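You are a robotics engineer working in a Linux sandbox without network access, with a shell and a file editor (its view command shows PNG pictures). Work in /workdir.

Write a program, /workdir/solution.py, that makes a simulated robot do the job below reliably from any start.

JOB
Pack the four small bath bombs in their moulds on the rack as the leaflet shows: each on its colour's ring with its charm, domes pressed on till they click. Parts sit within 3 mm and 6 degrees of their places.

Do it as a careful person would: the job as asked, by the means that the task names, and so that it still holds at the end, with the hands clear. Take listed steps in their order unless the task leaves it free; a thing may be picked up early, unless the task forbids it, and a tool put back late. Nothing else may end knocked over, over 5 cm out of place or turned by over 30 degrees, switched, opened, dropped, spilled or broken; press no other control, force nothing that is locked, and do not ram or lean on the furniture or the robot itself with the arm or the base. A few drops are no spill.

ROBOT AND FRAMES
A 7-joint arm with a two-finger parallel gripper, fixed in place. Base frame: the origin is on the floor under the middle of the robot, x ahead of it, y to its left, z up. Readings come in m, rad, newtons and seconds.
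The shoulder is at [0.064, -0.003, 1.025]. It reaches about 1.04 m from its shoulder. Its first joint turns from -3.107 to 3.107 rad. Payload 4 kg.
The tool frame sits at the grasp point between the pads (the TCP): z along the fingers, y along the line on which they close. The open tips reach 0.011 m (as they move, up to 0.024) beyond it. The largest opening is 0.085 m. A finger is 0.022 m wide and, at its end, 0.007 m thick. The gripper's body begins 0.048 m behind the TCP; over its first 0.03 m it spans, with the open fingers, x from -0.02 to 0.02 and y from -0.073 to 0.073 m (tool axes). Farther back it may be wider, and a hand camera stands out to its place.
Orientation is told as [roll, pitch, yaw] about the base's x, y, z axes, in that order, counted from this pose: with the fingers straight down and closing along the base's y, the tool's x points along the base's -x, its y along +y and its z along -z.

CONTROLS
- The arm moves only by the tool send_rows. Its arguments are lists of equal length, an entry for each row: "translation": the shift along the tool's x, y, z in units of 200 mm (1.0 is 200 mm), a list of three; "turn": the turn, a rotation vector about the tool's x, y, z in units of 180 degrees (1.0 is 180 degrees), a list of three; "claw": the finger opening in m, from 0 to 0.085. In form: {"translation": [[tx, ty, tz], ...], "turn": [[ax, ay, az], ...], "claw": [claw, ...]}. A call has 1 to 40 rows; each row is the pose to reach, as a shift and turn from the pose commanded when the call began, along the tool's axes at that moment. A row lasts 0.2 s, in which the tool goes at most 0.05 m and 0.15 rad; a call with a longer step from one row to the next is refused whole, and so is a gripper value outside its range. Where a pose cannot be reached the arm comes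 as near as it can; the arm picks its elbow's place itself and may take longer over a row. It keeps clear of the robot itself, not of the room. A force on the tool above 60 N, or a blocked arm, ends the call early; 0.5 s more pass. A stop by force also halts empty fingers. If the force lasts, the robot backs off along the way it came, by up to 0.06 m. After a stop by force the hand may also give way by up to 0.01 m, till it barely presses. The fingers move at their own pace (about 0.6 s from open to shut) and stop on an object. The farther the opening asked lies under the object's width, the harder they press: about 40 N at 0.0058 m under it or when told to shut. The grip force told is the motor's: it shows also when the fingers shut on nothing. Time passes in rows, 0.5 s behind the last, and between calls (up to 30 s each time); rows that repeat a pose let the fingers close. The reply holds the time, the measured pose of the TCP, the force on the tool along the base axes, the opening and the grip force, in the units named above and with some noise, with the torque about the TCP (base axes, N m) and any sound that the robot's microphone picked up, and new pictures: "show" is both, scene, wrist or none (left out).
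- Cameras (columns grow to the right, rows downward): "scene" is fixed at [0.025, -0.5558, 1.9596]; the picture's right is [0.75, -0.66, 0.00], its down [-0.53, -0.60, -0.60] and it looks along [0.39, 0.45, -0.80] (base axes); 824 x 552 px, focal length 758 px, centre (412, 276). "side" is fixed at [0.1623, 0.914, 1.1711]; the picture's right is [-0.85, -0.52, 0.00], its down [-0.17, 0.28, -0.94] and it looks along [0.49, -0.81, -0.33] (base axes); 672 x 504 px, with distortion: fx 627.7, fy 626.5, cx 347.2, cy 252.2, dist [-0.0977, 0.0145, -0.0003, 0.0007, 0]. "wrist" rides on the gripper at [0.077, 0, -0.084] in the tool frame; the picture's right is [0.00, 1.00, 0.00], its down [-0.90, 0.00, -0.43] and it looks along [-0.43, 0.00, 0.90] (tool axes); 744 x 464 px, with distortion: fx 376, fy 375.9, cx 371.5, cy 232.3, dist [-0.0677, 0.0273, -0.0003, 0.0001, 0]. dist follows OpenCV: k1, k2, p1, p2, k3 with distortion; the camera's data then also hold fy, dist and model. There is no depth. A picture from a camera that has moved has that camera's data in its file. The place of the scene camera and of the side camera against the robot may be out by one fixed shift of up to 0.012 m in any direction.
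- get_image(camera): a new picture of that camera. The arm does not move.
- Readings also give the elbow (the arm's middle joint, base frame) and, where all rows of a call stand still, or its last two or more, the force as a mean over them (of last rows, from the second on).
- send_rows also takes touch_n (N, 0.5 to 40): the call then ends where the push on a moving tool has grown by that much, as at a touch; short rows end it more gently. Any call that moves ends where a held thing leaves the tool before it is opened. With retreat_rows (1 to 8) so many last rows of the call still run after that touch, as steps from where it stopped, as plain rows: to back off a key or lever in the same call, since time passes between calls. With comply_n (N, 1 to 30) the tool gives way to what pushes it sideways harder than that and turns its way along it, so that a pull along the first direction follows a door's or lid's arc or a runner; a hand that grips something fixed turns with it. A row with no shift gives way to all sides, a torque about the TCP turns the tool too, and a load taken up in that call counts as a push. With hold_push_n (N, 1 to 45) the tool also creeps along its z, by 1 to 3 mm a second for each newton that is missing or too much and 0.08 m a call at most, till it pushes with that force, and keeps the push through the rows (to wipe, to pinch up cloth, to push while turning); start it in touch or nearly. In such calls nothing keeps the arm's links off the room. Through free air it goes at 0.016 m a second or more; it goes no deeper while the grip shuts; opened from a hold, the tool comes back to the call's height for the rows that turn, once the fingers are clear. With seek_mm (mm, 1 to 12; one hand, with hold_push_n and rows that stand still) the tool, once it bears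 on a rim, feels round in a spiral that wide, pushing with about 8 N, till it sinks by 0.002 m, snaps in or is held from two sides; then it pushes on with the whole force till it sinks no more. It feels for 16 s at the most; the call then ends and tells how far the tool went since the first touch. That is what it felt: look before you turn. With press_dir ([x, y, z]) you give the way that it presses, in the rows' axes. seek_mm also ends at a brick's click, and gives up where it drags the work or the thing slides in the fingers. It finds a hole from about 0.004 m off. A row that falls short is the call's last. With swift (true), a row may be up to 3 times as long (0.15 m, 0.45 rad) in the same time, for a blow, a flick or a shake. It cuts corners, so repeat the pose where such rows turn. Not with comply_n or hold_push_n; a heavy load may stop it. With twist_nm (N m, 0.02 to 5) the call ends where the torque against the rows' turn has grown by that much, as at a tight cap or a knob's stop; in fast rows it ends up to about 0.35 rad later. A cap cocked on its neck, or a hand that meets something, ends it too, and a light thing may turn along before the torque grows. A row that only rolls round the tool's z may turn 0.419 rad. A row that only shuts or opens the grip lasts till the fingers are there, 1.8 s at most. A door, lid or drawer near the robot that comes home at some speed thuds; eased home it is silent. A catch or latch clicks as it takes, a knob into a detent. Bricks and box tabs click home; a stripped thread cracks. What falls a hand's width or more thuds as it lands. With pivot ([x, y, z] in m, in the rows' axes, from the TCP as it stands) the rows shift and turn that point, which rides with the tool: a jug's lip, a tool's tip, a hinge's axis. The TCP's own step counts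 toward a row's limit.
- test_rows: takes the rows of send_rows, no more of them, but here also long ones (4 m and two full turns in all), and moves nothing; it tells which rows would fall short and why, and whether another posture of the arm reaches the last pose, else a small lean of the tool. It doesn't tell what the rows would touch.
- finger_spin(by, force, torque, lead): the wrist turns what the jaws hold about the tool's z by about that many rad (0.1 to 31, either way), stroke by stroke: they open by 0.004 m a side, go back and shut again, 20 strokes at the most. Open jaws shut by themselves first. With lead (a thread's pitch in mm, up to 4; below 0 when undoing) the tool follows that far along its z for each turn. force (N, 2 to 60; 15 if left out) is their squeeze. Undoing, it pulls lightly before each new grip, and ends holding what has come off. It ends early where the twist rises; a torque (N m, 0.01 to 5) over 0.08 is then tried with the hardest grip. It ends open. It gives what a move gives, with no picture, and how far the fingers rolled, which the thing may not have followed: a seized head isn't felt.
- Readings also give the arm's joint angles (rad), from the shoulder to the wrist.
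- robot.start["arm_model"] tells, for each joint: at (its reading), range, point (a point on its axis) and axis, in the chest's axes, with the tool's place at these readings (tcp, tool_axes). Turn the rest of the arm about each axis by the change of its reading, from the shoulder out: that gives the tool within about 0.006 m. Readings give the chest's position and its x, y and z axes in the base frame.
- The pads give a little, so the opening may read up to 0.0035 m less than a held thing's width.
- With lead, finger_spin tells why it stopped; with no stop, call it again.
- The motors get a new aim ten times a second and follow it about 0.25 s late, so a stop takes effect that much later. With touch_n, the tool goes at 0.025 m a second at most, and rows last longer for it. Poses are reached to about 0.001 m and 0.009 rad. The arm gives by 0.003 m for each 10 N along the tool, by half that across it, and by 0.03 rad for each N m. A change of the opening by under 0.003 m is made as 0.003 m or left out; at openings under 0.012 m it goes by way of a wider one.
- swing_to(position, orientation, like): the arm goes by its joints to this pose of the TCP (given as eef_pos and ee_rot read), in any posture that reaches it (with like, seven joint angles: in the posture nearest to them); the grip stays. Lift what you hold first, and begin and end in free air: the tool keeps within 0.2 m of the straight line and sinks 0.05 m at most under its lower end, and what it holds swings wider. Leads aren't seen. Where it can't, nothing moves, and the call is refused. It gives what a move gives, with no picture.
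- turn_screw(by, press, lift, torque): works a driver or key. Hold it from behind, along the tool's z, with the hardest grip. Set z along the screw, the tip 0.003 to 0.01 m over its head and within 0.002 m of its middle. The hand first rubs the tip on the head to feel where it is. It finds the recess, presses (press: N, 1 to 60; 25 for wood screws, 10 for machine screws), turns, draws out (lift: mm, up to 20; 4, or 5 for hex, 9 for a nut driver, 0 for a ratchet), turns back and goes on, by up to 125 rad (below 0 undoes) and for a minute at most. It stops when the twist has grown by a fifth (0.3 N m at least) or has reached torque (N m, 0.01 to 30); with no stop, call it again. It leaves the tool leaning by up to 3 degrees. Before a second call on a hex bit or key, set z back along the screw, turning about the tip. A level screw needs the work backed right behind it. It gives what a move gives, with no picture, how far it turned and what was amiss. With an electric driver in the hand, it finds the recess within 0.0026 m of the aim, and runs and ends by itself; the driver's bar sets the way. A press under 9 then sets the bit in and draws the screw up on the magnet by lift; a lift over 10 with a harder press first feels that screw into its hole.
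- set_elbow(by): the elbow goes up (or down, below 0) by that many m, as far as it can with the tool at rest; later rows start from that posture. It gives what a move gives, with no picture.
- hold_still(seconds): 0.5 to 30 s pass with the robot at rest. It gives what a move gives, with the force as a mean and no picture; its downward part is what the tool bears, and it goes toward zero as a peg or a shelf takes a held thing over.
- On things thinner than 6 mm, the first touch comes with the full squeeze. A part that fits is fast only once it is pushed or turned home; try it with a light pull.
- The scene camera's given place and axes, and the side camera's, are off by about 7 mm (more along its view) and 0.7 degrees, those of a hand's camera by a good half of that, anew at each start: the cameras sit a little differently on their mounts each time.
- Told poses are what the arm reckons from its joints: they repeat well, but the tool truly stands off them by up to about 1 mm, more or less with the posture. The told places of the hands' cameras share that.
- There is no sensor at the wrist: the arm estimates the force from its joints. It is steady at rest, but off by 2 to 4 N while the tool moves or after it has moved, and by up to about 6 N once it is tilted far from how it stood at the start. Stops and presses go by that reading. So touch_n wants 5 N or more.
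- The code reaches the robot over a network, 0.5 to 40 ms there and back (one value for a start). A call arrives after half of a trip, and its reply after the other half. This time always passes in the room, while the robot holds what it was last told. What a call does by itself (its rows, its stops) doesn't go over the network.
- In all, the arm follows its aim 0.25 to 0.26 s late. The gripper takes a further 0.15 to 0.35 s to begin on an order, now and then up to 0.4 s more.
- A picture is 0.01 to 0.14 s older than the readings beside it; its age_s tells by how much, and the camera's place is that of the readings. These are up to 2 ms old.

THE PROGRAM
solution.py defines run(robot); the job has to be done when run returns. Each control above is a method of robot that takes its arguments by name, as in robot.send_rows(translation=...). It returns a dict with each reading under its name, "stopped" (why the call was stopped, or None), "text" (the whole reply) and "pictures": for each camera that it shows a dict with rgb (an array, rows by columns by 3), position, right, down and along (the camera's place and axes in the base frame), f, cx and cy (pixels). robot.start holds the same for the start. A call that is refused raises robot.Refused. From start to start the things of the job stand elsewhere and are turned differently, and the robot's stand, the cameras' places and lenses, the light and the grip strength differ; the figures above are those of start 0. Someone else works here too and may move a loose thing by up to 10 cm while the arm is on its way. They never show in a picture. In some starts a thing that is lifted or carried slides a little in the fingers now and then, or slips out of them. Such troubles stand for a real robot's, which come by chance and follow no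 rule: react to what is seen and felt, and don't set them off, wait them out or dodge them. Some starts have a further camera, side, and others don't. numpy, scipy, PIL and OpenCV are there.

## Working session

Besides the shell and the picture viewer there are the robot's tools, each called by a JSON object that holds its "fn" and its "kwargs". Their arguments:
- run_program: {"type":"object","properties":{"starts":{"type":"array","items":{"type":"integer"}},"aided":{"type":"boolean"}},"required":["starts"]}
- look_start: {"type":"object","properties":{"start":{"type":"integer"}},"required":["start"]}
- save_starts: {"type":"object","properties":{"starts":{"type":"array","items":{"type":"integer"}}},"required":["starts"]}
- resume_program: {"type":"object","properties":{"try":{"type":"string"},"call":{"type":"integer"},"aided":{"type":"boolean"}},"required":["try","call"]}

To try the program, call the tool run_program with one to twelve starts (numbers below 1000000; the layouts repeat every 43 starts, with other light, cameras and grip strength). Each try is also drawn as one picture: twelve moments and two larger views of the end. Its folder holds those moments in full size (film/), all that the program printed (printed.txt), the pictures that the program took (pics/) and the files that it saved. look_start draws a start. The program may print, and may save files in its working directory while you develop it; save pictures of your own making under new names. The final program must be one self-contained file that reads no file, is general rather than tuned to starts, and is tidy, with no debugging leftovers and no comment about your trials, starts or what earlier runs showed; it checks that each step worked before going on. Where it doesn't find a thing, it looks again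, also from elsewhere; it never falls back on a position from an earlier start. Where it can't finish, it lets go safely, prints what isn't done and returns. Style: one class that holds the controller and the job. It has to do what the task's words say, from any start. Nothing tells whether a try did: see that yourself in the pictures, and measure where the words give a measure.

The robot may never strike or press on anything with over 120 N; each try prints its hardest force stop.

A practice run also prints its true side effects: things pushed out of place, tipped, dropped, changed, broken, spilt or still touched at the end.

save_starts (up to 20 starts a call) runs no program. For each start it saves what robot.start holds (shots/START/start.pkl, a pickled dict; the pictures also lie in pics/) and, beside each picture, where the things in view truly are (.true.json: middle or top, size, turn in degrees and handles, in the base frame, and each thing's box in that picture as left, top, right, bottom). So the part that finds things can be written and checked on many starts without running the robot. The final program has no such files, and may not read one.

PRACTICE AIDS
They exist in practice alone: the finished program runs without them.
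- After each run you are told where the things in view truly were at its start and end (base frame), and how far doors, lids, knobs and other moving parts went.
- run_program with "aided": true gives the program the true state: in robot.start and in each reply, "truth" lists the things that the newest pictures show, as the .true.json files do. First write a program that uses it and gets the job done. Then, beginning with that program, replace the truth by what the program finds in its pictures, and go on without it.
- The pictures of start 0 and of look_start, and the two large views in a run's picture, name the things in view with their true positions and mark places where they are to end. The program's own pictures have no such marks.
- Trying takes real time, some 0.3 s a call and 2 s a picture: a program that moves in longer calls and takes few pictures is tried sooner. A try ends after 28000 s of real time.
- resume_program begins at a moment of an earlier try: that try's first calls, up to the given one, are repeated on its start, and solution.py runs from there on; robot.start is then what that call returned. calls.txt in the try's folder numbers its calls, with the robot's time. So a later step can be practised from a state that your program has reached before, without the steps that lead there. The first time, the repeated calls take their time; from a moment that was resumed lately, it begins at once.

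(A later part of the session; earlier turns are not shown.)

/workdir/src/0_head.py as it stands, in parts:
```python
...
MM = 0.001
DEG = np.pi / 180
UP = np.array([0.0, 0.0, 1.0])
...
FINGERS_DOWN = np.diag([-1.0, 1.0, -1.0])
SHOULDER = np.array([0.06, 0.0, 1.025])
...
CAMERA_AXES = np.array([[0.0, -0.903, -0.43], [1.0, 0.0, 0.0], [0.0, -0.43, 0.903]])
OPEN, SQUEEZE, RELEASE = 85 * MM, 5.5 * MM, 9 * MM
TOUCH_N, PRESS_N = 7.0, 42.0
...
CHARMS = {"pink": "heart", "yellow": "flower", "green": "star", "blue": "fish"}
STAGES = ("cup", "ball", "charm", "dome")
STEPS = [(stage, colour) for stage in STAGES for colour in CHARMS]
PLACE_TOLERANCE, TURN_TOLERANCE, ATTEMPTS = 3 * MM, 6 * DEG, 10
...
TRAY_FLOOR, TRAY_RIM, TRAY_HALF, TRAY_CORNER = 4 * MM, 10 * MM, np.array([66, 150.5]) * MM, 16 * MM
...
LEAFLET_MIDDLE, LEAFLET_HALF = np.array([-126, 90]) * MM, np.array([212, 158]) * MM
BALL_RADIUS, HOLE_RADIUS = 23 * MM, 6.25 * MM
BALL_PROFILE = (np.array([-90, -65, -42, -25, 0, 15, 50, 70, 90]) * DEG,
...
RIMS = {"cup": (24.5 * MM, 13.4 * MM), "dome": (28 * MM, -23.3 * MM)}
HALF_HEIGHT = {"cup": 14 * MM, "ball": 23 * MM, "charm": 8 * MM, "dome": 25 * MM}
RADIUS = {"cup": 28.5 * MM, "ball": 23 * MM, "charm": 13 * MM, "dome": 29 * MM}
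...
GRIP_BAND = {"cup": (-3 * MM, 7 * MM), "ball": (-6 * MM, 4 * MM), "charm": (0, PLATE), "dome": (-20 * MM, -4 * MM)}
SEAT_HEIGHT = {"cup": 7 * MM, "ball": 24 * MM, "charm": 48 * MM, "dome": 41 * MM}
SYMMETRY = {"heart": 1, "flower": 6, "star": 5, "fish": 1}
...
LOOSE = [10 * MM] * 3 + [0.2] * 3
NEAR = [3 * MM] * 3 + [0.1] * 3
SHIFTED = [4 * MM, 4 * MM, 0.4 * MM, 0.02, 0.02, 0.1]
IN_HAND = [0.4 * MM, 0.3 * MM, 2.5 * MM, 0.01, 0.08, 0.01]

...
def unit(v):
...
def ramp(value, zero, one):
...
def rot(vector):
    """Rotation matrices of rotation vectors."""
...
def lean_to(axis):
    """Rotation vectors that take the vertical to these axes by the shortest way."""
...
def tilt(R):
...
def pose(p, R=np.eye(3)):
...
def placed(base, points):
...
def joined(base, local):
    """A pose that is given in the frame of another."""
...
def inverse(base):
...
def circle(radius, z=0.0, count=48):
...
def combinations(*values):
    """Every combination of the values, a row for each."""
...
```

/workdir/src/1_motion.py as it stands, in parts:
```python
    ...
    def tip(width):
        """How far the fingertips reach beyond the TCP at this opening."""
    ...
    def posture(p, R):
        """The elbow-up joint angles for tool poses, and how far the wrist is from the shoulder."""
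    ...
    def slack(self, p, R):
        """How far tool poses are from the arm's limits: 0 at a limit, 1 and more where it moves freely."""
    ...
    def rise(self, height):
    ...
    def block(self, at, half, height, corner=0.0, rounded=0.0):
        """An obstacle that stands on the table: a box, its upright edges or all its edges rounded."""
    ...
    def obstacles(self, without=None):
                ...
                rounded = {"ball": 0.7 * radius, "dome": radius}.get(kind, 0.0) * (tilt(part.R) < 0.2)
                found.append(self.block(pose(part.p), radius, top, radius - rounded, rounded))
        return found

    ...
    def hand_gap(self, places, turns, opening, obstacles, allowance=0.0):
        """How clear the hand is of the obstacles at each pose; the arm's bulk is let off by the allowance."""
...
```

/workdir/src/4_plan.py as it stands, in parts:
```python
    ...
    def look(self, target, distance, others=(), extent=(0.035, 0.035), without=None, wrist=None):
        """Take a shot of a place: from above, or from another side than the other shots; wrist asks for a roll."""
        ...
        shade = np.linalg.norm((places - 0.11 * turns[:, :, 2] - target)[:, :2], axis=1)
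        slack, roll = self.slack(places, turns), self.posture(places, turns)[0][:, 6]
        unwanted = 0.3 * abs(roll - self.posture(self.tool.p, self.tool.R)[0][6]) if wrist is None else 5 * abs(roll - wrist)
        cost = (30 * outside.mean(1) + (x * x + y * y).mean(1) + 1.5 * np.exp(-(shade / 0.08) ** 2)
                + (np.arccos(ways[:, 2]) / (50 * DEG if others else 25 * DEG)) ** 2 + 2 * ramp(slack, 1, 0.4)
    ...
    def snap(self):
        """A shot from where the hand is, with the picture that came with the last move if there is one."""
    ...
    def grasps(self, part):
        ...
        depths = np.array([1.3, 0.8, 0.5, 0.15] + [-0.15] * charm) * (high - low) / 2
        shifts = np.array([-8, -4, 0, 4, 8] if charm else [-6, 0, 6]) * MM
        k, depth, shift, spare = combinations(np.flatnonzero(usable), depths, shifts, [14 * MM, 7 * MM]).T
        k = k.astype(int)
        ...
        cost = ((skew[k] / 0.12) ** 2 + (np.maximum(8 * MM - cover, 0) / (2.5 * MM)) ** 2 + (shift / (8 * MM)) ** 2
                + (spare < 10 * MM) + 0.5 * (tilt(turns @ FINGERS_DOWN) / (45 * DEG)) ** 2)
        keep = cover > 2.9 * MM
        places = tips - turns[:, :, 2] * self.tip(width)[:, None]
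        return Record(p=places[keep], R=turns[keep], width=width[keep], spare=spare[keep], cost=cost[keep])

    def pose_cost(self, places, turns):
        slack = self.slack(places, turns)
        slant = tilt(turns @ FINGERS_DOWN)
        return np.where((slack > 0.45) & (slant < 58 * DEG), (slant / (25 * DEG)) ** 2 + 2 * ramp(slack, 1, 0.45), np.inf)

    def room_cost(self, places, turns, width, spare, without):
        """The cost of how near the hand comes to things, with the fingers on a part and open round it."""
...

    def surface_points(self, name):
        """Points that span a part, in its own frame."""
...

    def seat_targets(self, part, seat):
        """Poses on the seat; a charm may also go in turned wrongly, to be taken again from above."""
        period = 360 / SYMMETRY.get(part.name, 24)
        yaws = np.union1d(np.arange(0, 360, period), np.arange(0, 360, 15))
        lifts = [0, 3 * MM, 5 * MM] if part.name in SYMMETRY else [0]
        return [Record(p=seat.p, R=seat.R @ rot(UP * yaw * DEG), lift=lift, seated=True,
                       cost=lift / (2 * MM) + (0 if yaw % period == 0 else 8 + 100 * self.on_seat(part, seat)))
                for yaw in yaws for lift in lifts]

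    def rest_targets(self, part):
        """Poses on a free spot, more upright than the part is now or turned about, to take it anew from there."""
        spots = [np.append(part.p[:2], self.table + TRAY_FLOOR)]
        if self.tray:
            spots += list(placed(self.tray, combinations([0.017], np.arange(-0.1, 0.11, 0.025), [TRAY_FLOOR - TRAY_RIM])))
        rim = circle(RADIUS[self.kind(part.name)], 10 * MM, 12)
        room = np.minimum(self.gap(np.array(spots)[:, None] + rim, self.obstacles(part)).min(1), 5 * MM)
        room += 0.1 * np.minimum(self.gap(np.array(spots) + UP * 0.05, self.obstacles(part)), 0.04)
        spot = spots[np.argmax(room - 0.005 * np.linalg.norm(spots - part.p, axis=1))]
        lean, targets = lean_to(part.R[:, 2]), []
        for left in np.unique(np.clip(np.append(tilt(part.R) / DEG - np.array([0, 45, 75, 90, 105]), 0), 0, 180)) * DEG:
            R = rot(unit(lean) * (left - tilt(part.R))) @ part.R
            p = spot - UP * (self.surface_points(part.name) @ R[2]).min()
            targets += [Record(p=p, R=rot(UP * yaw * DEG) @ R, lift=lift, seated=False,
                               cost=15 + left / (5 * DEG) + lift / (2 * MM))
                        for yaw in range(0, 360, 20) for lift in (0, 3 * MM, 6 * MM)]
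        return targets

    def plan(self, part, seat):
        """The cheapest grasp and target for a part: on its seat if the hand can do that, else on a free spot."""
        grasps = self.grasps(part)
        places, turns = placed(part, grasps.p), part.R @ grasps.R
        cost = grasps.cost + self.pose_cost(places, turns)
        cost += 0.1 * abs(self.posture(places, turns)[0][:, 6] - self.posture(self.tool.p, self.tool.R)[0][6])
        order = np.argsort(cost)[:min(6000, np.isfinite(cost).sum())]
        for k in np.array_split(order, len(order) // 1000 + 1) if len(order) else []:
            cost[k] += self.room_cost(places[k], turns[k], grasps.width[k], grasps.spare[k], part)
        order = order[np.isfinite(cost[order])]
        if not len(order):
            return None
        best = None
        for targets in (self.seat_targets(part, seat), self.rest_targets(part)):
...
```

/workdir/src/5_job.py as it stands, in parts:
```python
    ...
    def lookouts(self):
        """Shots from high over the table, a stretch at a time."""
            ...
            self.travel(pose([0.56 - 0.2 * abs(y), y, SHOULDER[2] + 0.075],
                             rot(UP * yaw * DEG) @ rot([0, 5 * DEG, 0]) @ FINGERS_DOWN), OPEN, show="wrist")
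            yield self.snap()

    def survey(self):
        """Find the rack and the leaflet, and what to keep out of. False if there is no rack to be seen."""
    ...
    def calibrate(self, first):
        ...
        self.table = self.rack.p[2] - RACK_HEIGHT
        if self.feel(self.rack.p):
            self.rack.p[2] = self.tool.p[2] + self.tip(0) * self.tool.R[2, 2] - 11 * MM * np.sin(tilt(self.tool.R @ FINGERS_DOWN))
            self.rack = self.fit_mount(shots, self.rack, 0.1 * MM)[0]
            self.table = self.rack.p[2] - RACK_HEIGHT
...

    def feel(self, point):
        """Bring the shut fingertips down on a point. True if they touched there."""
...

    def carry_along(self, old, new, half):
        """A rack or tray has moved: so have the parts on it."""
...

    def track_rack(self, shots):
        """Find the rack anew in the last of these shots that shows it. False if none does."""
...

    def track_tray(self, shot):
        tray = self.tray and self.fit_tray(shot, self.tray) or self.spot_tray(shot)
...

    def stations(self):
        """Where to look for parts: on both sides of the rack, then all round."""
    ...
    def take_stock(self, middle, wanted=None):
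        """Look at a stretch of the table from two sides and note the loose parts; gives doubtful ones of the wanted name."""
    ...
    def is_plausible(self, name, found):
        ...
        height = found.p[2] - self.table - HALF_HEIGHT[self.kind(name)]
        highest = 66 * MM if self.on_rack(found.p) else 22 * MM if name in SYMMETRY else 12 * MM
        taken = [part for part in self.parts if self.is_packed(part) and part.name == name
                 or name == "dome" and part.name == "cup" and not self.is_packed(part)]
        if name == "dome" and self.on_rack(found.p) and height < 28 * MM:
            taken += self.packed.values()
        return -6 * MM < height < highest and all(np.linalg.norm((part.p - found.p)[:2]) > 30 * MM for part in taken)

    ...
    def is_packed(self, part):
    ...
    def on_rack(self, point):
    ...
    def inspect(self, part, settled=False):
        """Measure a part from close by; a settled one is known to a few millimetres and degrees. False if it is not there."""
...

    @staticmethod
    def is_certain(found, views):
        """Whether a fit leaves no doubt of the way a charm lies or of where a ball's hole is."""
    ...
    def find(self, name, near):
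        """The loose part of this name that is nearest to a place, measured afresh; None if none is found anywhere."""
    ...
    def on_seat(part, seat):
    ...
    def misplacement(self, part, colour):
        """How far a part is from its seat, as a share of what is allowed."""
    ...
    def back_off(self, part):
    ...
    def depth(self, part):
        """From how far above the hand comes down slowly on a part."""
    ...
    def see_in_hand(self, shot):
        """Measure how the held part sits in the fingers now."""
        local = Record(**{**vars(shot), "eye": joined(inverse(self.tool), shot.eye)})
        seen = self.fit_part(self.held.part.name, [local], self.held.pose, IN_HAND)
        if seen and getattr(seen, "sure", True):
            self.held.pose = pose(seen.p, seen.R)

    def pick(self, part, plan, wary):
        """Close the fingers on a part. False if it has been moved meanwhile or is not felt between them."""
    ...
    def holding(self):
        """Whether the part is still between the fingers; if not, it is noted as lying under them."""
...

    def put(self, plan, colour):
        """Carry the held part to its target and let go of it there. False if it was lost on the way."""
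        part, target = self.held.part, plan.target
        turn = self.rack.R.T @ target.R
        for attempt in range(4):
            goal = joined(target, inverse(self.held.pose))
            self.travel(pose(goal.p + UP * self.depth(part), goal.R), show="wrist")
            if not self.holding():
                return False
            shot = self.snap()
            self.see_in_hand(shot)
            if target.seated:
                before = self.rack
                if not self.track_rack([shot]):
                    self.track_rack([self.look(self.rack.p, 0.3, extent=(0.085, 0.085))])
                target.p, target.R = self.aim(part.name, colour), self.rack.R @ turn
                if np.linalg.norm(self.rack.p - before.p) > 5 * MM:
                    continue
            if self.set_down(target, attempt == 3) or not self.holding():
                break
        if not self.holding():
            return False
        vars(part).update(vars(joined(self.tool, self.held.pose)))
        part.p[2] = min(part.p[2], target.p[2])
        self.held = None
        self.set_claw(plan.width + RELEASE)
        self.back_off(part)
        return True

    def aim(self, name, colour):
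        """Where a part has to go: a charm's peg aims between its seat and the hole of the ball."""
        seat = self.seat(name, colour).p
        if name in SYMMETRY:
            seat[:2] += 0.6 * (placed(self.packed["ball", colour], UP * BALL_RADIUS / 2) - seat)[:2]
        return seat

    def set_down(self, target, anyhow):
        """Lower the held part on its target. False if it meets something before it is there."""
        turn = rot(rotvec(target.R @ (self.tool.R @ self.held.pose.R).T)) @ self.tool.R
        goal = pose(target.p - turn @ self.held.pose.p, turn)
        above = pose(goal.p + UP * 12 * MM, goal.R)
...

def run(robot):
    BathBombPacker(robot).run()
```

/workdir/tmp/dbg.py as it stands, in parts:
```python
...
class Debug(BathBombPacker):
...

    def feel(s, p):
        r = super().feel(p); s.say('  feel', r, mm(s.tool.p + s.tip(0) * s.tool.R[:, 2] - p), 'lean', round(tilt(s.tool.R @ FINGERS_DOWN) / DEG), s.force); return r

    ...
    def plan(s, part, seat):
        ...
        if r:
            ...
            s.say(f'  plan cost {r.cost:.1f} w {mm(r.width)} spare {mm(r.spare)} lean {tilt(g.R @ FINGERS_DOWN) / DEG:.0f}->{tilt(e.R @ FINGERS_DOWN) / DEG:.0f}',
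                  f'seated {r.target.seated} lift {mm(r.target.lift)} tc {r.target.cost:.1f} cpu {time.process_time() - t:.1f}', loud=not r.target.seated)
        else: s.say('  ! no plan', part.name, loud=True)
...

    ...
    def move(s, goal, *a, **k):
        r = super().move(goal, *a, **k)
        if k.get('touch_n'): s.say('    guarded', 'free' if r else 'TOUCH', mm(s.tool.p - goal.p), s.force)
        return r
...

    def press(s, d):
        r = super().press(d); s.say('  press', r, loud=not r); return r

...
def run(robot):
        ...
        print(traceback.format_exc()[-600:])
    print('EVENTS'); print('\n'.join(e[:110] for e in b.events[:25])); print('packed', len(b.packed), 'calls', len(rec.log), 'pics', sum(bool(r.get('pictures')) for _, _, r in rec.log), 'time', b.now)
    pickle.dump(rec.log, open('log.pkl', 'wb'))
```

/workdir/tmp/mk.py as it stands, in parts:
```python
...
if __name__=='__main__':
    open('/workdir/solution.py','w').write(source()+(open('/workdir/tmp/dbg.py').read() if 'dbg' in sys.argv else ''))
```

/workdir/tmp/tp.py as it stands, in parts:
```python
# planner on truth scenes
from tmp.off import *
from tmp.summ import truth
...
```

View /workdir/tmp/a.png

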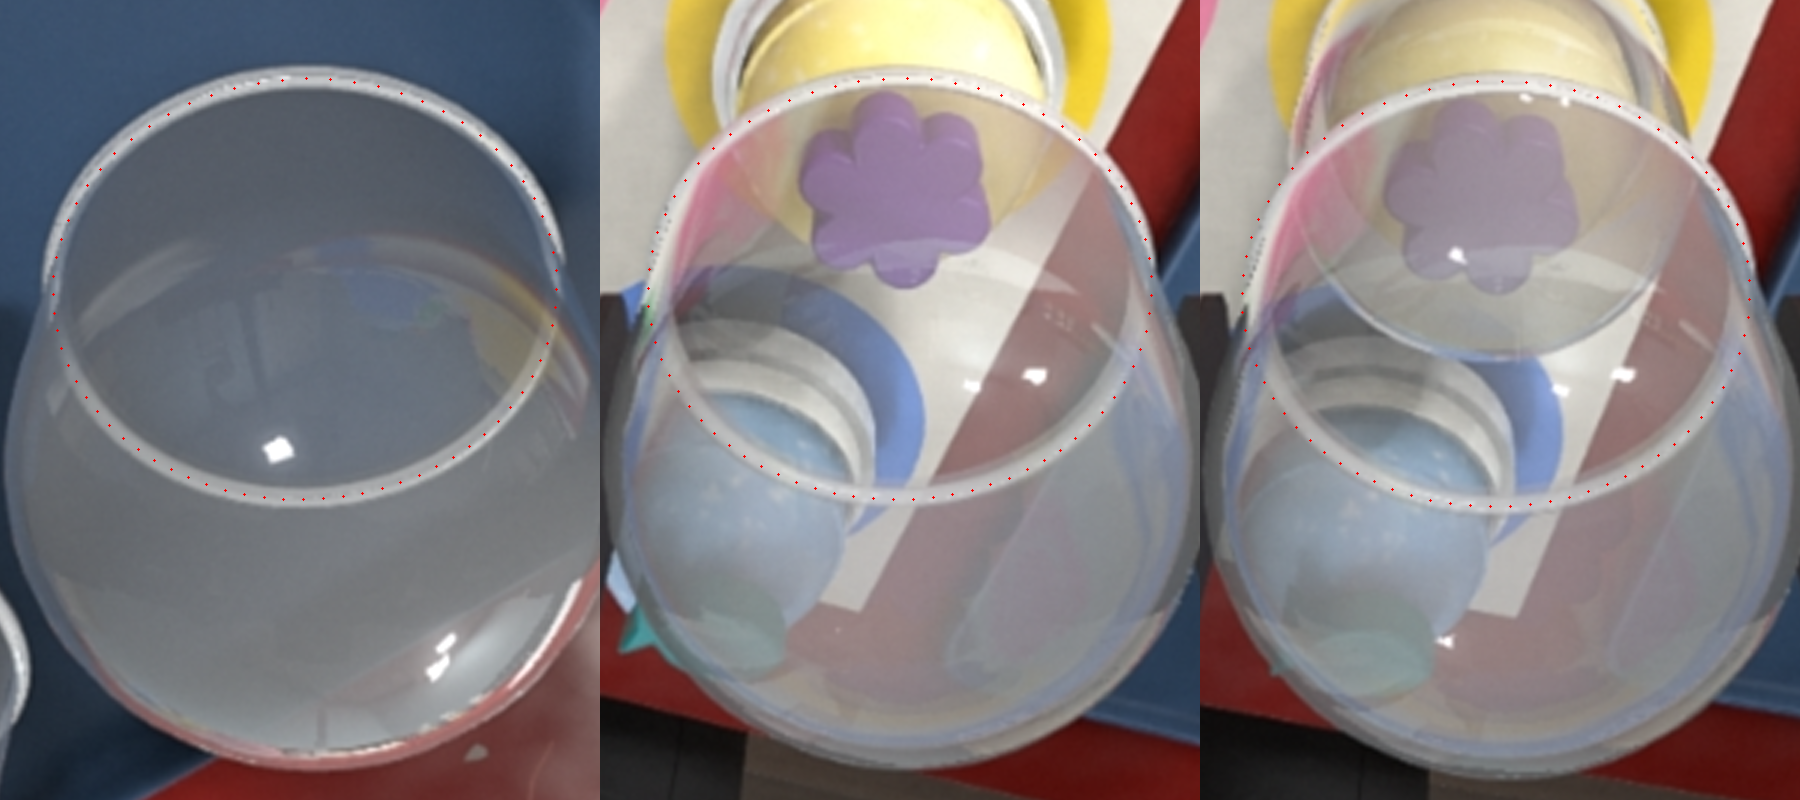

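```bash
cd /workdir; python - <<'E'
from tmp.ed import sub
s=open('src/4_plan.py').read()
a=s.index('    def room_cost'); b=s.index('    def surface_points')
s=s[:a]+'''    def room_cost(self, places, turns, width, spare, obstacles):
        """The cost of how near the hand comes to things, with the fingers on a part and open round it."""
        near = [thing for thing in obstacles if self.gap(places[::20], [thing]).min() < 0.13]
        gap = np.minimum(self.hand_gap(places, turns, width, near), self.hand_gap(places, turns, width + spare, near))
        return (np.where(gap > 0.3 * MM, 4 * ramp(gap, 3 * MM, 0) ** 2 + 0.5 * ramp(gap, 8 * MM, 0), np.inf)
                + 20 * ramp(self.hand_gap(places, turns, width + spare, self.keep_outs), 0, -0.03))

'''+s[b:]
a=s.index('    def seat_targets')
s=s[:a]+'''    def seat_targets(self, part, seat):
        """Poses on the seat, each with its turns; a charm may also go in turned wrongly, to be taken again from above."""
        period = 360 / SYMMETRY.get(part.name, 24)
        yaws = np.union1d(np.arange(0, 360, period), np.arange(0, 360, 15))
        costs = (yaws % period != 0) * (np.inf if self.on_seat(part, seat) else 8)
        return [Record(p=seat.p, R=seat.R, yaws=yaws * DEG, costs=np.nan_to_num(costs) + lift / (2 * MM), lift=lift, seated=True)
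                for lift in ([0, 3 * MM, 5 * MM] if part.name in SYMMETRY else [0])]

    def rest_targets(self, part):
        """Poses on a free spot, more upright than the part is now or turned about, to take it anew from there."""
        spots = [np.append(part.p[:2], self.table + TRAY_FLOOR)]
        if self.tray:
            spots += list(placed(self.tray, combinations([0.017], np.arange(-0.1, 0.11, 0.025), [TRAY_FLOOR - TRAY_RIM])))
        rim = circle(RADIUS[self.kind(part.name)], 10 * MM, 12)
        room = np.minimum(self.gap(np.array(spots)[:, None] + rim, self.obstacles(part)).min(1), 5 * MM)
        room += 0.1 * np.minimum(self.gap(np.array(spots) + UP * 0.05, self.obstacles(part)), 0.04)
        spot = spots[np.argmax(room - 0.005 * np.linalg.norm(spots - part.p, axis=1))]
        lean, yaws, targets = lean_to(part.R[:, 2]), np.arange(0, 360, 20) * DEG, []
        for left in np.unique(np.maximum(tilt(part.R) - np.array([0, 45, 75, 90, 105, 180]) * DEG, 0)):
            R = rot(unit(lean) * (left - tilt(part.R))) @ part.R
            p = spot - UP * (self.surface_points(part.name) @ R[2]).min()
            targets += [Record(p=p, R=R, yaws=yaws, costs=0 * yaws + 15 + left / (5 * DEG) + lift / (2 * MM),
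                               lift=lift, seated=False) for lift in (0, 3 * MM, 6 * MM)]
        return targets

    def plan(self, part, seat):
        """The cheapest grasp and target for a part: on its seat if the hand can do that, else on a free spot."""
        grasps, obstacles = self.grasps(part), self.obstacles(part)
        places, turns = placed(part, grasps.p), part.R @ grasps.R
        grasps.cost += self.pose_cost(places, turns) + 0.1 * self.wrist_travel(places, turns)
        grasps.spare = np.zeros(len(places))
        usable = np.flatnonzero(np.isfinite(grasps.cost))
        for k in np.array_split(usable, len(usable) // 1000 + 1) if len(usable) else []:
            wide, narrow = (self.room_cost(places[k], turns[k], grasps.width[k], spare, obstacles) for spare in SPARES)
            grasps.cost[k] += np.minimum(wide, narrow + 1)
            grasps.spare[k] = np.where(wide < narrow + 1, *SPARES)
        grasps = Record(**{key: values[np.isfinite(grasps.cost)] for key, values in vars(grasps).items()})
        best = Record(cost=1e3, grasp=None)
        for target in self.seat_targets(part, seat) + self.rest_targets(part):
            if len(grasps.cost) and grasps.cost.min() + target.costs.min() < best.cost:
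                best = self.pair_up(grasps, target, obstacles, best)
        return best if best.grasp else None

    def pair_up(self, grasps, target, obstacles, best):
        """Improve on a plan with some grasp and some turn of this target; pairs are checked from the likeliest on."""
        beneath = [thing for thing in obstacles if self.gap(target.p - UP * np.arange(0, 0.08, 0.004)[:, None], [thing]).min() < 0]
        offsets, turns, middle = grasps.p @ target.R.T, target.R @ grasps.R, target.p + UP * target.lift
        spins = rot(target.yaws[:, None] * UP)
        places, spun = middle + offsets @ np.swapaxes(spins, 1, 2), spins[:, None] @ turns
        costs = grasps.cost + target.costs[:, None] + self.pose_cost(places, spun)
        bounds = costs + self.room_cost(middle + offsets, turns, grasps.width, RELEASE, beneath)
        order = np.argsort(bounds, axis=None)
        for start in range(0, min(len(order), 30000), 500):
            t, g = np.unravel_index(order[start:start + 500], costs.shape)
            if bounds[t[0], g[0]] > best.cost - 0.3:
                break
            total = costs[t, g] + self.room_cost(places[t, g], spun[t, g], grasps.width[g], RELEASE, obstacles)
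            t, g = t[total.argmin()], g[total.argmin()]
            if total.min() < best.cost:
                best = Record(grasp=pose(grasps.p[g], grasps.R[g]), width=grasps.width[g], spare=grasps.spare[g], cost=total.min(),
                              target=Record(p=target.p, R=spins[t] @ target.R, lift=target.lift, seated=target.seated))
        return best
'''
open('src/4_plan.py','w').write(s)
sub('src/4_plan.py','''costs = (yaws % period != 0) * (np.inf if self.on_seat(part, seat) else 8)''','''costs = np.where(yaws % period == 0, 0, np.inf if self.on_seat(part, seat) else 8)''','np.nan_to_num(costs)','costs',
'k, depth, shift, spare = combinations(np.flatnonzero(usable), depths, shifts, [14 * MM, 7 * MM]).T','k, depth, shift = combinations(np.flatnonzero(usable), depths, shifts).T',
'if charm else [-6, 0, 6]) * MM','if charm else [0]) * MM','+ (spare < 10 * MM) ','','spare=spare[keep], ','',
'''        slack, roll = self.slack(places, turns), self.posture(places, turns)[0][:, 6]
        unwanted = 0.3 * abs(roll - self.posture(self.tool.p, self.tool.R)[0][6]) if wrist is None else 5 * abs(roll - wrist)
''','''        slack = self.slack(places, turns)
        unwanted = (0.3 if wrist is None else 5) * self.wrist_travel(places, turns, wrist)
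''')
sub('src/1_motion.py','''    @staticmethod
    def line(''','''    def wrist_travel(self, p, R, start=None):
        """How far the last joint has to turn to reach tool poses."""
        start = self.posture(self.tool.p, self.tool.R)[0][6] if start is None else start
        return abs(self.posture(p, R)[0][..., 6] - start)

    @staticmethod
    def line(''')
sub('src/0_head.py','OPEN, SQUEEZE, RELEASE = 85 * MM, 5.5 * MM, 9 * MM','OPEN, SQUEEZE, RELEASE, SPARES = 85 * MM, 5.5 * MM, 9 * MM, (14 * MM, 7 * MM)',
'IN_HAND = [0.4 * MM, 0.3 * MM, 2.5 * MM, 0.01, 0.08, 0.01]','IN_HAND = [0.4 * MM, 0.3 * MM, 2.5 * MM, 0.01, 0.08, 0.06]\nRIM_IN_HAND = [0.02 * MM, 0.02 * MM, 2.5 * MM, 0.001, 0.005, 0.001]')
s=open('src/5_job.py').read()
a=s.index('    def feel('); b=s.index('    def carry_along')
s=s[:a]+'''    def feel(self, point, beyond):
        """Bring the shut fingertips down on a point. Gives how far above it they touched, or None."""
        yaw, outward = combinations(np.arange(0, 360, 15), np.arange(0, 30, 2)).T * DEG
        turns = rot(outward[:, None] * unit(np.cross(point - SHOULDER, UP))) @ rot(yaw[:, None] * UP) @ FINGERS_DOWN
        places = point - self.tip(0) * turns[:, :, 2]
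        k = np.argmin(self.pose_cost(places, turns) + self.room_cost(places + 0.02 * UP, turns, 0, 0, self.obstacles())
                      + 0.01 * self.wrist_travel(places, turns))
        if not self.travel(pose(places[k] + 0.03 * UP, turns[k]), 0.0):
            return None
        if self.move(pose(places[k] + 0.01 * UP, turns[k]), touch_n=TOUCH_N):
            self.move(pose(places[k] - beyond * UP, turns[k]), 2 * MM, touch_n=TOUCH_N)
        height = self.tool.p[2] - places[k][2]
        return height if self.stopped or height > 3 * MM - beyond else None

'''+s[b:]
a=s.index('    def put('); b=s.index('def run(robot)')
s=s[:a]+'''    def put(self, plan, colour):
        """Carry the held part to its target and let go of it there; where it won't go in, it is taken back."""
        part, target = self.held.part, plan.target
        turn, nudges = self.rack.R.T @ target.R, [0 * UP, 0 * UP] + list(circle(1.3 * MM, count=4))
        for _ in range(10):
            goal = joined(target, inverse(self.held.pose))
            arrived = self.travel(pose(goal.p + UP * self.depth(part), goal.R), show="wrist")
            if not self.holding():
                return False
            if not arrived:
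                continue
            shot, before = self.snap(), self.rack
            self.see_in_hand(shot)
            if target.seated:
                if not self.track_rack([shot]):
                    self.find_rack_again()
                target.p, target.R = self.aim(part.name, colour) + nudges.pop(0), self.rack.R @ turn
                if np.linalg.norm(self.tool.p - goal.p - UP * self.depth(part)) + np.linalg.norm(self.rack.p - before.p) > 8 * MM:
                    nudges.insert(0, 0 * UP)
                    continue
            if self.set_down(target) or not target.seated or not self.holding():
                break
            if not nudges:
                target = Record(p=part.p, R=part.R, lift=0, seated=False)
        if not self.holding():
            return False
        vars(part).update(vars(joined(self.tool, self.held.pose)))
        part.p[2] = min(part.p[2], target.p[2])
        self.held = None
        self.set_claw(plan.width + RELEASE)
        self.back_off(part)
        return target.seated

    def aim(self, name, colour):
        """Where a part has to go: a charm's peg aims between its seat and the hole of the ball."""
        seat = self.seat(name, colour).p
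        if name in SYMMETRY:
            seat[:2] += 0.6 * (placed(self.packed["ball", colour], UP * BALL_RADIUS / 2) - seat)[:2]
        return seat

    def set_down(self, target):
        """Lower the held part on its target. False if it meets something before it is there."""
        turn = target.R @ self.held.pose.R.T
        goal = pose(target.p - turn @ self.held.pose.p, turn)
        above = pose(goal.p + UP * 12 * MM, goal.R)
        for _ in range(3):
            self.move(above, 5 * MM, touch_n=TOUCH_N)
            if self.stopped or np.linalg.norm((self.tool.p - above.p)[:2]) < 0.5 * MM:
                break
        if not self.stopped:
            self.move(pose(goal.p + UP * (target.lift or -1.5 * MM), goal.R), 2 * MM, touch_n=TOUCH_N)
        return self.tool.p[2] < goal.p[2] + target.lift + 2.5 * MM

    def press(self, dome, seat):
        """Feel for a dome on its seat, and press it down with the shut fingertips till it clicks. False if it isn't there."""
        clicks = self.clicks
        height = self.feel(seat.p + UP * HALF_HEIGHT["dome"], 8 * MM)
        if height is not None:
            dome.p, dome.R = seat.p + UP * max(height, 0), seat.R
            spot, rest = self.tool, self.force[2]
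            for _ in range(14 if height < 6 * MM else 0):
                if self.clicks > clicks or self.force[2] - rest > PRESS_N or not self.move(
                        pose(np.append(spot.p[:2], self.tool.p[2] - 4 * MM), spot.R)):
                    break
        self.rise(0.05)
        return height is not None

    # ------------------------------------------------------------------ the job

    @staticmethod
    def part_name(stage, colour):
        return {"ball": colour + " ball", "charm": CHARMS[colour]}.get(stage, stage)

    def bring(self, stage, colour):
        """Get one part on its seat, and a dome pressed on. False if that did not work out."""
        name, part, balked, clicks = self.part_name(stage, colour), None, 0, self.clicks
        near = self.seat(name, colour).p
        for attempt in range(ATTEMPTS + 1):
            part = part or self.find(name, near)
            if part is None:
                return False
            if self.clicks > clicks if stage == "dome" else self.misplacement(part, colour) < min(0.65 + 0.05 * attempt, 1):
                self.packed[stage, colour] = part
                return True
            plan = self.plan(part, self.seat(name, colour)) if attempt < ATTEMPTS else None
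            wary = balked < 2 and not (stage == "dome" and self.on_rack(part.p))
            picked = plan is not None and self.pick(part, plan, wary)
            balked = 0 if picked else balked + 1
            settled = picked and self.put(plan, colour)
            seat, near = self.seat(name, colour), part.p
            if stage == "dome":
                known = self.clicks > clicks or np.linalg.norm((near - seat.p)[:2]) < 25 * MM and self.press(part, seat)
            else:
                known = settled and self.inspect(part, True)
            part = part if known else None
        return False

    def review(self, stage):
        """Look over a finished step; a part that has left its seat since counts as loose again."""
        shots = []
        for _ in range(2):
            shots.append(self.look(self.rack.p + UP * SEAT_HEIGHT[stage], 0.22, shots, (0.07, 0.07)))
        self.track_rack(shots)
        for colour in CHARMS:
            part = self.packed[stage, colour]
            seen = self.fit_part(part.name, shots, part, NEAR)
            if seen is None or self.misplacement(Record(name=part.name, p=seen.p, R=seen.R), colour) > 0.8:
                del self.packed[stage, colour]
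                if self.inspect(part, True) and self.misplacement(part, colour) < 1:
                    self.packed[stage, colour] = part

    def finish(self, stage):
        """Do one step of the leaflet on all four rings, the far ones first. False if a ring is left without its part."""
        for _ in range(3):
            todo = [colour for colour in CHARMS if (stage, colour) not in self.packed]
            todo.sort(key=lambda colour: -self.seat(stage, colour).p[0])
            if not all([self.bring(stage, colour) for colour in todo]):
                return False
            if stage != "dome":
                self.review(stage)
            if all((stage, colour) in self.packed for colour in CHARMS):
                return True
        return False

    def pack(self):
        self.go_home()
        if self.survey():
            for station in self.stations()[:2]:
                self.take_stock(station)
            for stage in STAGES:
                if not self.finish(stage):
                    break

    def run(self):
        self.pack()
        self.set_claw(OPEN)
        self.go_home()
        undone = [f"{stage} on the {colour} ring" for stage, colour in STEPS if (stage, colour) not in self.packed]
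        print("Not done: " + ", ".join(undone) if undone else "All four bath bombs are packed.")


'''+s[b:]
open('src/5_job.py','w').write(s)
sub('src/5_job.py','''        if self.feel(self.rack.p):
            self.rack.p[2] = self.tool.p[2] + self.tip(0) * self.tool.R[2, 2] - 11 * MM * np.sin(tilt(self.tool.R @ FINGERS_DOWN))
''','''        height = self.feel(self.rack.p, 12 * MM)
        if height is not None and abs(height) < 6 * MM:
            self.rack.p[2] += height - abs(self.tool.R[2, :2]) @ [11 * MM, 7 * MM]
''','''        seen = self.fit_part(self.held.part.name, [local], self.held.pose, IN_HAND)
        if seen and getattr(seen, "sure", True):
''','''        name = self.held.part.name
        seen = self.fit_part(name, [local], self.held.pose, RIM_IN_HAND if name in RIMS else IN_HAND)
        if self.is_certain(seen, 1):
''','''    def track_tray(''','''    def find_rack_again(self):
        """The rack is not in the hand's view any more: look for it from above, then from high up."""
        return (self.track_rack([self.look(self.rack.p, 0.32, extent=(0.12, 0.12))])
                or any(self.track_rack([shot]) for shot in self.lookouts()))

    def track_tray(''',''' @ FINGERS_DOWN), OPEN, show="wrist")''',''' @ FINGERS_DOWN), show="wrist")''',
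'''        highest = 66 * MM if self.on_rack(found.p) else 22 * MM if name in SYMMETRY else 12 * MM
        taken = [part for part in self.parts if self.is_packed(part) and part.name == name
                 or name == "dome" and part.name == "cup" and not self.is_packed(part)]
        if name == "dome" and self.on_rack(found.p) and height < 28 * MM:
            taken += self.packed.values()
''','''        highest = 72 * MM if self.on_rack(found.p) else 30 * MM if name in SYMMETRY else 12 * MM
        taken = [part for part in self.parts if self.is_packed(part) and part.name == name
                 or name == "dome" and part.name == "cup"]
''')
sub('tmp/dbg.py','''    def feel(s, p):
        r = super().feel(p); s.say('  feel', r,''','''    def feel(s, p, b):
        r = super().feel(p, b); s.say('  feel', r and mm(r),''','''    def press(s, d):
        r = super().press(d); s.say('  press', r, loud=not r); return r''','''    def press(s, d, seat):
        c = s.clicks; r = super().press(d, seat); s.say('  press', r, s.clicks - c, loud=s.clicks == c); return r

    def review(s, st):
        s.say('REVIEW', st); super().review(st)''',''' lift {mm(r.target.lift)} tc {r.target.cost:.1f} cpu''',''' lift {mm(r.target.lift)} cpu''',
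"        if k.get('touch_n'): s.say","        if k.get('touch_n') or s.force[2] > 8: s.say",'s.events[:25]','s.events[:14]')
sub('tmp/tp.py',"from tmp.off import *","from tmp.off import *")
E
python -m tmp.tp 3 38 2; cat > tmp/t15.py <<'E'
from tmp.t11 import *
for run in ('014_start3','014_start38'):
    b,S=at(run,(15,16)); b.leaflet=b.spot_leaflet(at(run,[4])[1][0])
    for n in SYMMETRY:
        for p in b.spot_parts(n,S,b.stations()[1],.25)[:2]:
            f=b.fit_part(n,S,pose(p),LOOSE,True); print(n,p.round(3),f and (f.p.round(3),round(tilt(f.R)/DEG),round(f.support,2),round(f.misfit,2)))
E
python -m tmp.t15
```

```text
3 cup: [c0.1 w57 l0>0 tip758 True 0.2s] [c0.1 w57 l0>0 tip758 True 0.2s] [c0.1 w57 l0>0 tip758 True 0.2s] [c0.1 w57 l0>0 tip758 True 0.2s] 
3 ball: [c2.7 w46 l0>0 tip765 True 0.3s] [c2.7 w46 l0>0 tip765 True 0.2s] [c2.7 w46 l0>0 tip765 True 0.3s] [c2.7 w46 l0>0 tip765 True 0.2s] 
3 charm: [c1.8 w24 l0>0 tip758 True 1.5s] [c1.7 w26 l0>0 tip758 True 1.4s] [c1.8 w24 l0>0 tip758 True 1.1s] [c1.9 w16 l0>0 tip758 True 0.9s] 
3 dome: [c0.1 w58 l0>0 tip756 True 0.3s] [c0.1 w58 l0>0 tip756 True 0.2s] [c0.1 w58 l0>0 tip756 True 0.2s] 
38 cup: [c0.1 w57 l0>0 tip758 True 0.2s] [c0.2 w57 l0>0 tip758 True 0.1s] [c0.1 w57 l0>0 tip758 True 0.1s] [c0.4 w57 l8>7 tip758 True 0.1s] 
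38 ball: [c2.7 w46 l0>0 tip765 True 0.2s] [c2.9 w46 l0>0 tip765 True 0.2s] [c2.7 w46 l0>0 tip765 True 0.3s] [c2.7 w46 l0>0 tip765 True 0.2s] 
38 charm: [c2.0 w23 l0>0 tip758 True 1.3s] [c2.3 w26 l0>0 tip758 True 1.3s] [c1.7 w24 l0>0 tip758 True 1.2s] [c1.9 w16 l0>0 tip758 True 0.7s] 
38 dome: [c0.1 w58 l0>0 tip756 True 0.2s] [c0.3 w58 l8>8 tip756 True 0.1s] [c1.0 w58 l15>15 tip756 True 0.1s] 
2 cup: [c0.4 w57 l8>8 tip758 True 0.2s] [c0.4 w57 l8>8 tip758 True 0.2s] [c0.1 w57 l0>0 tip758 True 0.1s] [c0.4 w57 l8>7 tip758 True 0.1s] 
2 ball: [c15.0 w46 l0>0 tip762 False 0.3s] [c15.0 w46 l0>0 tip760 False 0.3s] [c4.0 w46 l0>0 tip765 True 0.2s] [c2.7 w46 l0>0 tip765 True 0.2s] 
2 charm: [c2.9 w23 l8>8 tip757 True 1.3s] [c2.7 w24 l8>8 tip759 True 1.1s] [c1.8 w26 l0>0 tip758 True 1.2s] [c1.7 w26 l0>0 tip758 True 0.7s] 
2 dome: [c0.3 w58 l8>8 tip756 True 0.2s] [c0.3 w58 l8>8 tip756 True 0.1s] [c0.3 w58 l8>7 tip756 True 0.1s] 
heart [0.477 0.419 0.76 ] (array([0.479, 0.419, 0.758]), 11, np.float64(0.77), np.float64(0.87))
heart [0.517 0.395 0.806] (array([0.491, 0.41 , 0.777]), 162, np.float64(0.75), np.float64(0.9))
flower [0.481 0.355 0.748] (array([0.477, 0.353, 0.754]), 4, np.float64(0.92), np.float64(0.46))
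star [0.477 0.483 0.76 ] (array([0.48 , 0.489, 0.756]), 3, np.float64(0.87), np.float64(0.69))
star [0.513 0.447 0.806] (array([0.489, 0.479, 0.767]), 1, np.float64(0.89), np.float64(0.53))
fish [0.473 0.279 0.748] (array([0.474, 0.288, 0.771]), 158, np.float64(0.98), np.float64(0.19))
heart [0.583 0.269 0.748] (array([0.58 , 0.267, 0.76 ]), 43, np.float64(0.78), np.float64(0.9))
flower [0.575 0.197 0.748] (array([0.579, 0.197, 0.755]), 3, np.float64(0.87), np.float64(0.69))
star [0.735 0.181 0.775] (array([0.734, 0.174, 0.777]), 60, np.float64(0.69), np.float64(1.44))
fish [0.579 0.129 0.748] (array([0.58 , 0.129, 0.755]), 6, np.float64(0.97), np.float64(0.38))
fish [0.735 0.129 0.775] (array([0.741, 0.123, 0.776]), 32, np.float64(0.78), np.float64(0.99))Traceback (most recent call last):
  File "<stdin>", line 281, in <module>
  File "/workdir/tmp/ed.py", line 4, in sub
    assert s.count(a)==1,(p,a,s.count(a)); s=s.replace(a,b)
           ^^^^^^^^^^^^^
AssertionError: ('tmp/dbg.py', 's.events[:25]', 0)
```

```bash
cd /workdir; python - <<'E'
from tmp.ed import sub
sub('tmp/dbg.py','''    def feel(s, p):
        r = super().feel(p); s.say('  feel', r,''','''    def feel(s, p, b):
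        r = super().feel(p, b); s.say('  feel', r and mm(r),''','''    def press(s, d):
        r = super().press(d); s.say('  press', r, loud=not r); return r''','''    def press(s, d, seat):
        c = s.clicks; r = super().press(d, seat); s.say('  press', r, s.clicks - c, loud=s.clicks == c); return r

    def review(s, st):
        s.say('REVIEW', st); super().review(st)''',''' lift {mm(r.target.lift)} tc {r.target.cost:.1f} cpu''',''' lift {mm(r.target.lift)} cpu''',
"        if k.get('touch_n'): s.say","        if k.get('touch_n') or s.force[2] > 8: s.say",'b.events[:25]','b.events[:14]')
sub('src/4_plan.py','for lift in ([0, 3 * MM, 5 * MM] if part.name in SYMMETRY else [0])]','for lift in np.array([0, 1.5, 3, 5]) * MM]','costs + lift / (2 * MM), lift=lift, seated=True','costs + lift / MM, lift=lift, seated=True')
sub('src/5_job.py','UP * (target.lift or -1.5 * MM)','UP * (target.lift - 1.5 * MM)',
'''        return -6 * MM < height < highest and all(np.linalg.norm((part.p - found.p)[:2]) > 30 * MM for part in taken)''',
'''        printed = self.leaflet is not None and (found.p - self.leaflet.p) @ self.leaflet.R[:, 2] < 10 * MM and (
            abs((found.p - self.leaflet.p) @ self.leaflet.R[:, 0] - LEAFLET_MIDDLE[0]) < LEAFLET_HALF[0])
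        return (-6 * MM < height < highest and not printed
                and all(np.linalg.norm((part.p - found.p)[:2]) > 30 * MM for part in taken))''')
sub('src/1_motion.py','''                found.append(self.block(pose(part.p), radius, top, radius - rounded, rounded))
''','''                if kind == "cup" and tilt(part.R) < 0.2:
                    found.append(self.block(pose(part.p), CUP_LIP, top, CUP_LIP))
                    top -= HALF_HEIGHT[kind] - GRIP_BAND[kind][1]
                found.append(self.block(pose(part.p), radius, top, radius - rounded, rounded))
''')
sub('src/0_head.py','BALL_RADIUS, HOLE_RADIUS = 23 * MM, 6.25 * MM','BALL_RADIUS, HOLE_RADIUS, CUP_LIP = 23 * MM, 6.25 * MM, 25.3 * MM')
E
python -m tmp.tp 3 2 | grep ball; python -c "
from tmp.rp import *
sheet('014_start38',(13,14,15,16),k=.8)"
```

```text
3 ball: [c2.7 w46 l0>0 tip765 True 0.4s] [c2.7 w46 l0>0 tip765 True 0.3s] [c2.7 w46 l0>0 tip765 True 0.5s] [c2.7 w46 l0>0 tip765 True 0.4s] 
2 ball: [c4.3 w46 l8>8 tip765 True 0.3s] [c4.3 w46 l8>8 tip765 True 0.4s] [c4.0 w46 l0>0 tip765 True 0.2s] [c2.7 w46 l0>0 tip765 True 0.3s] 
```

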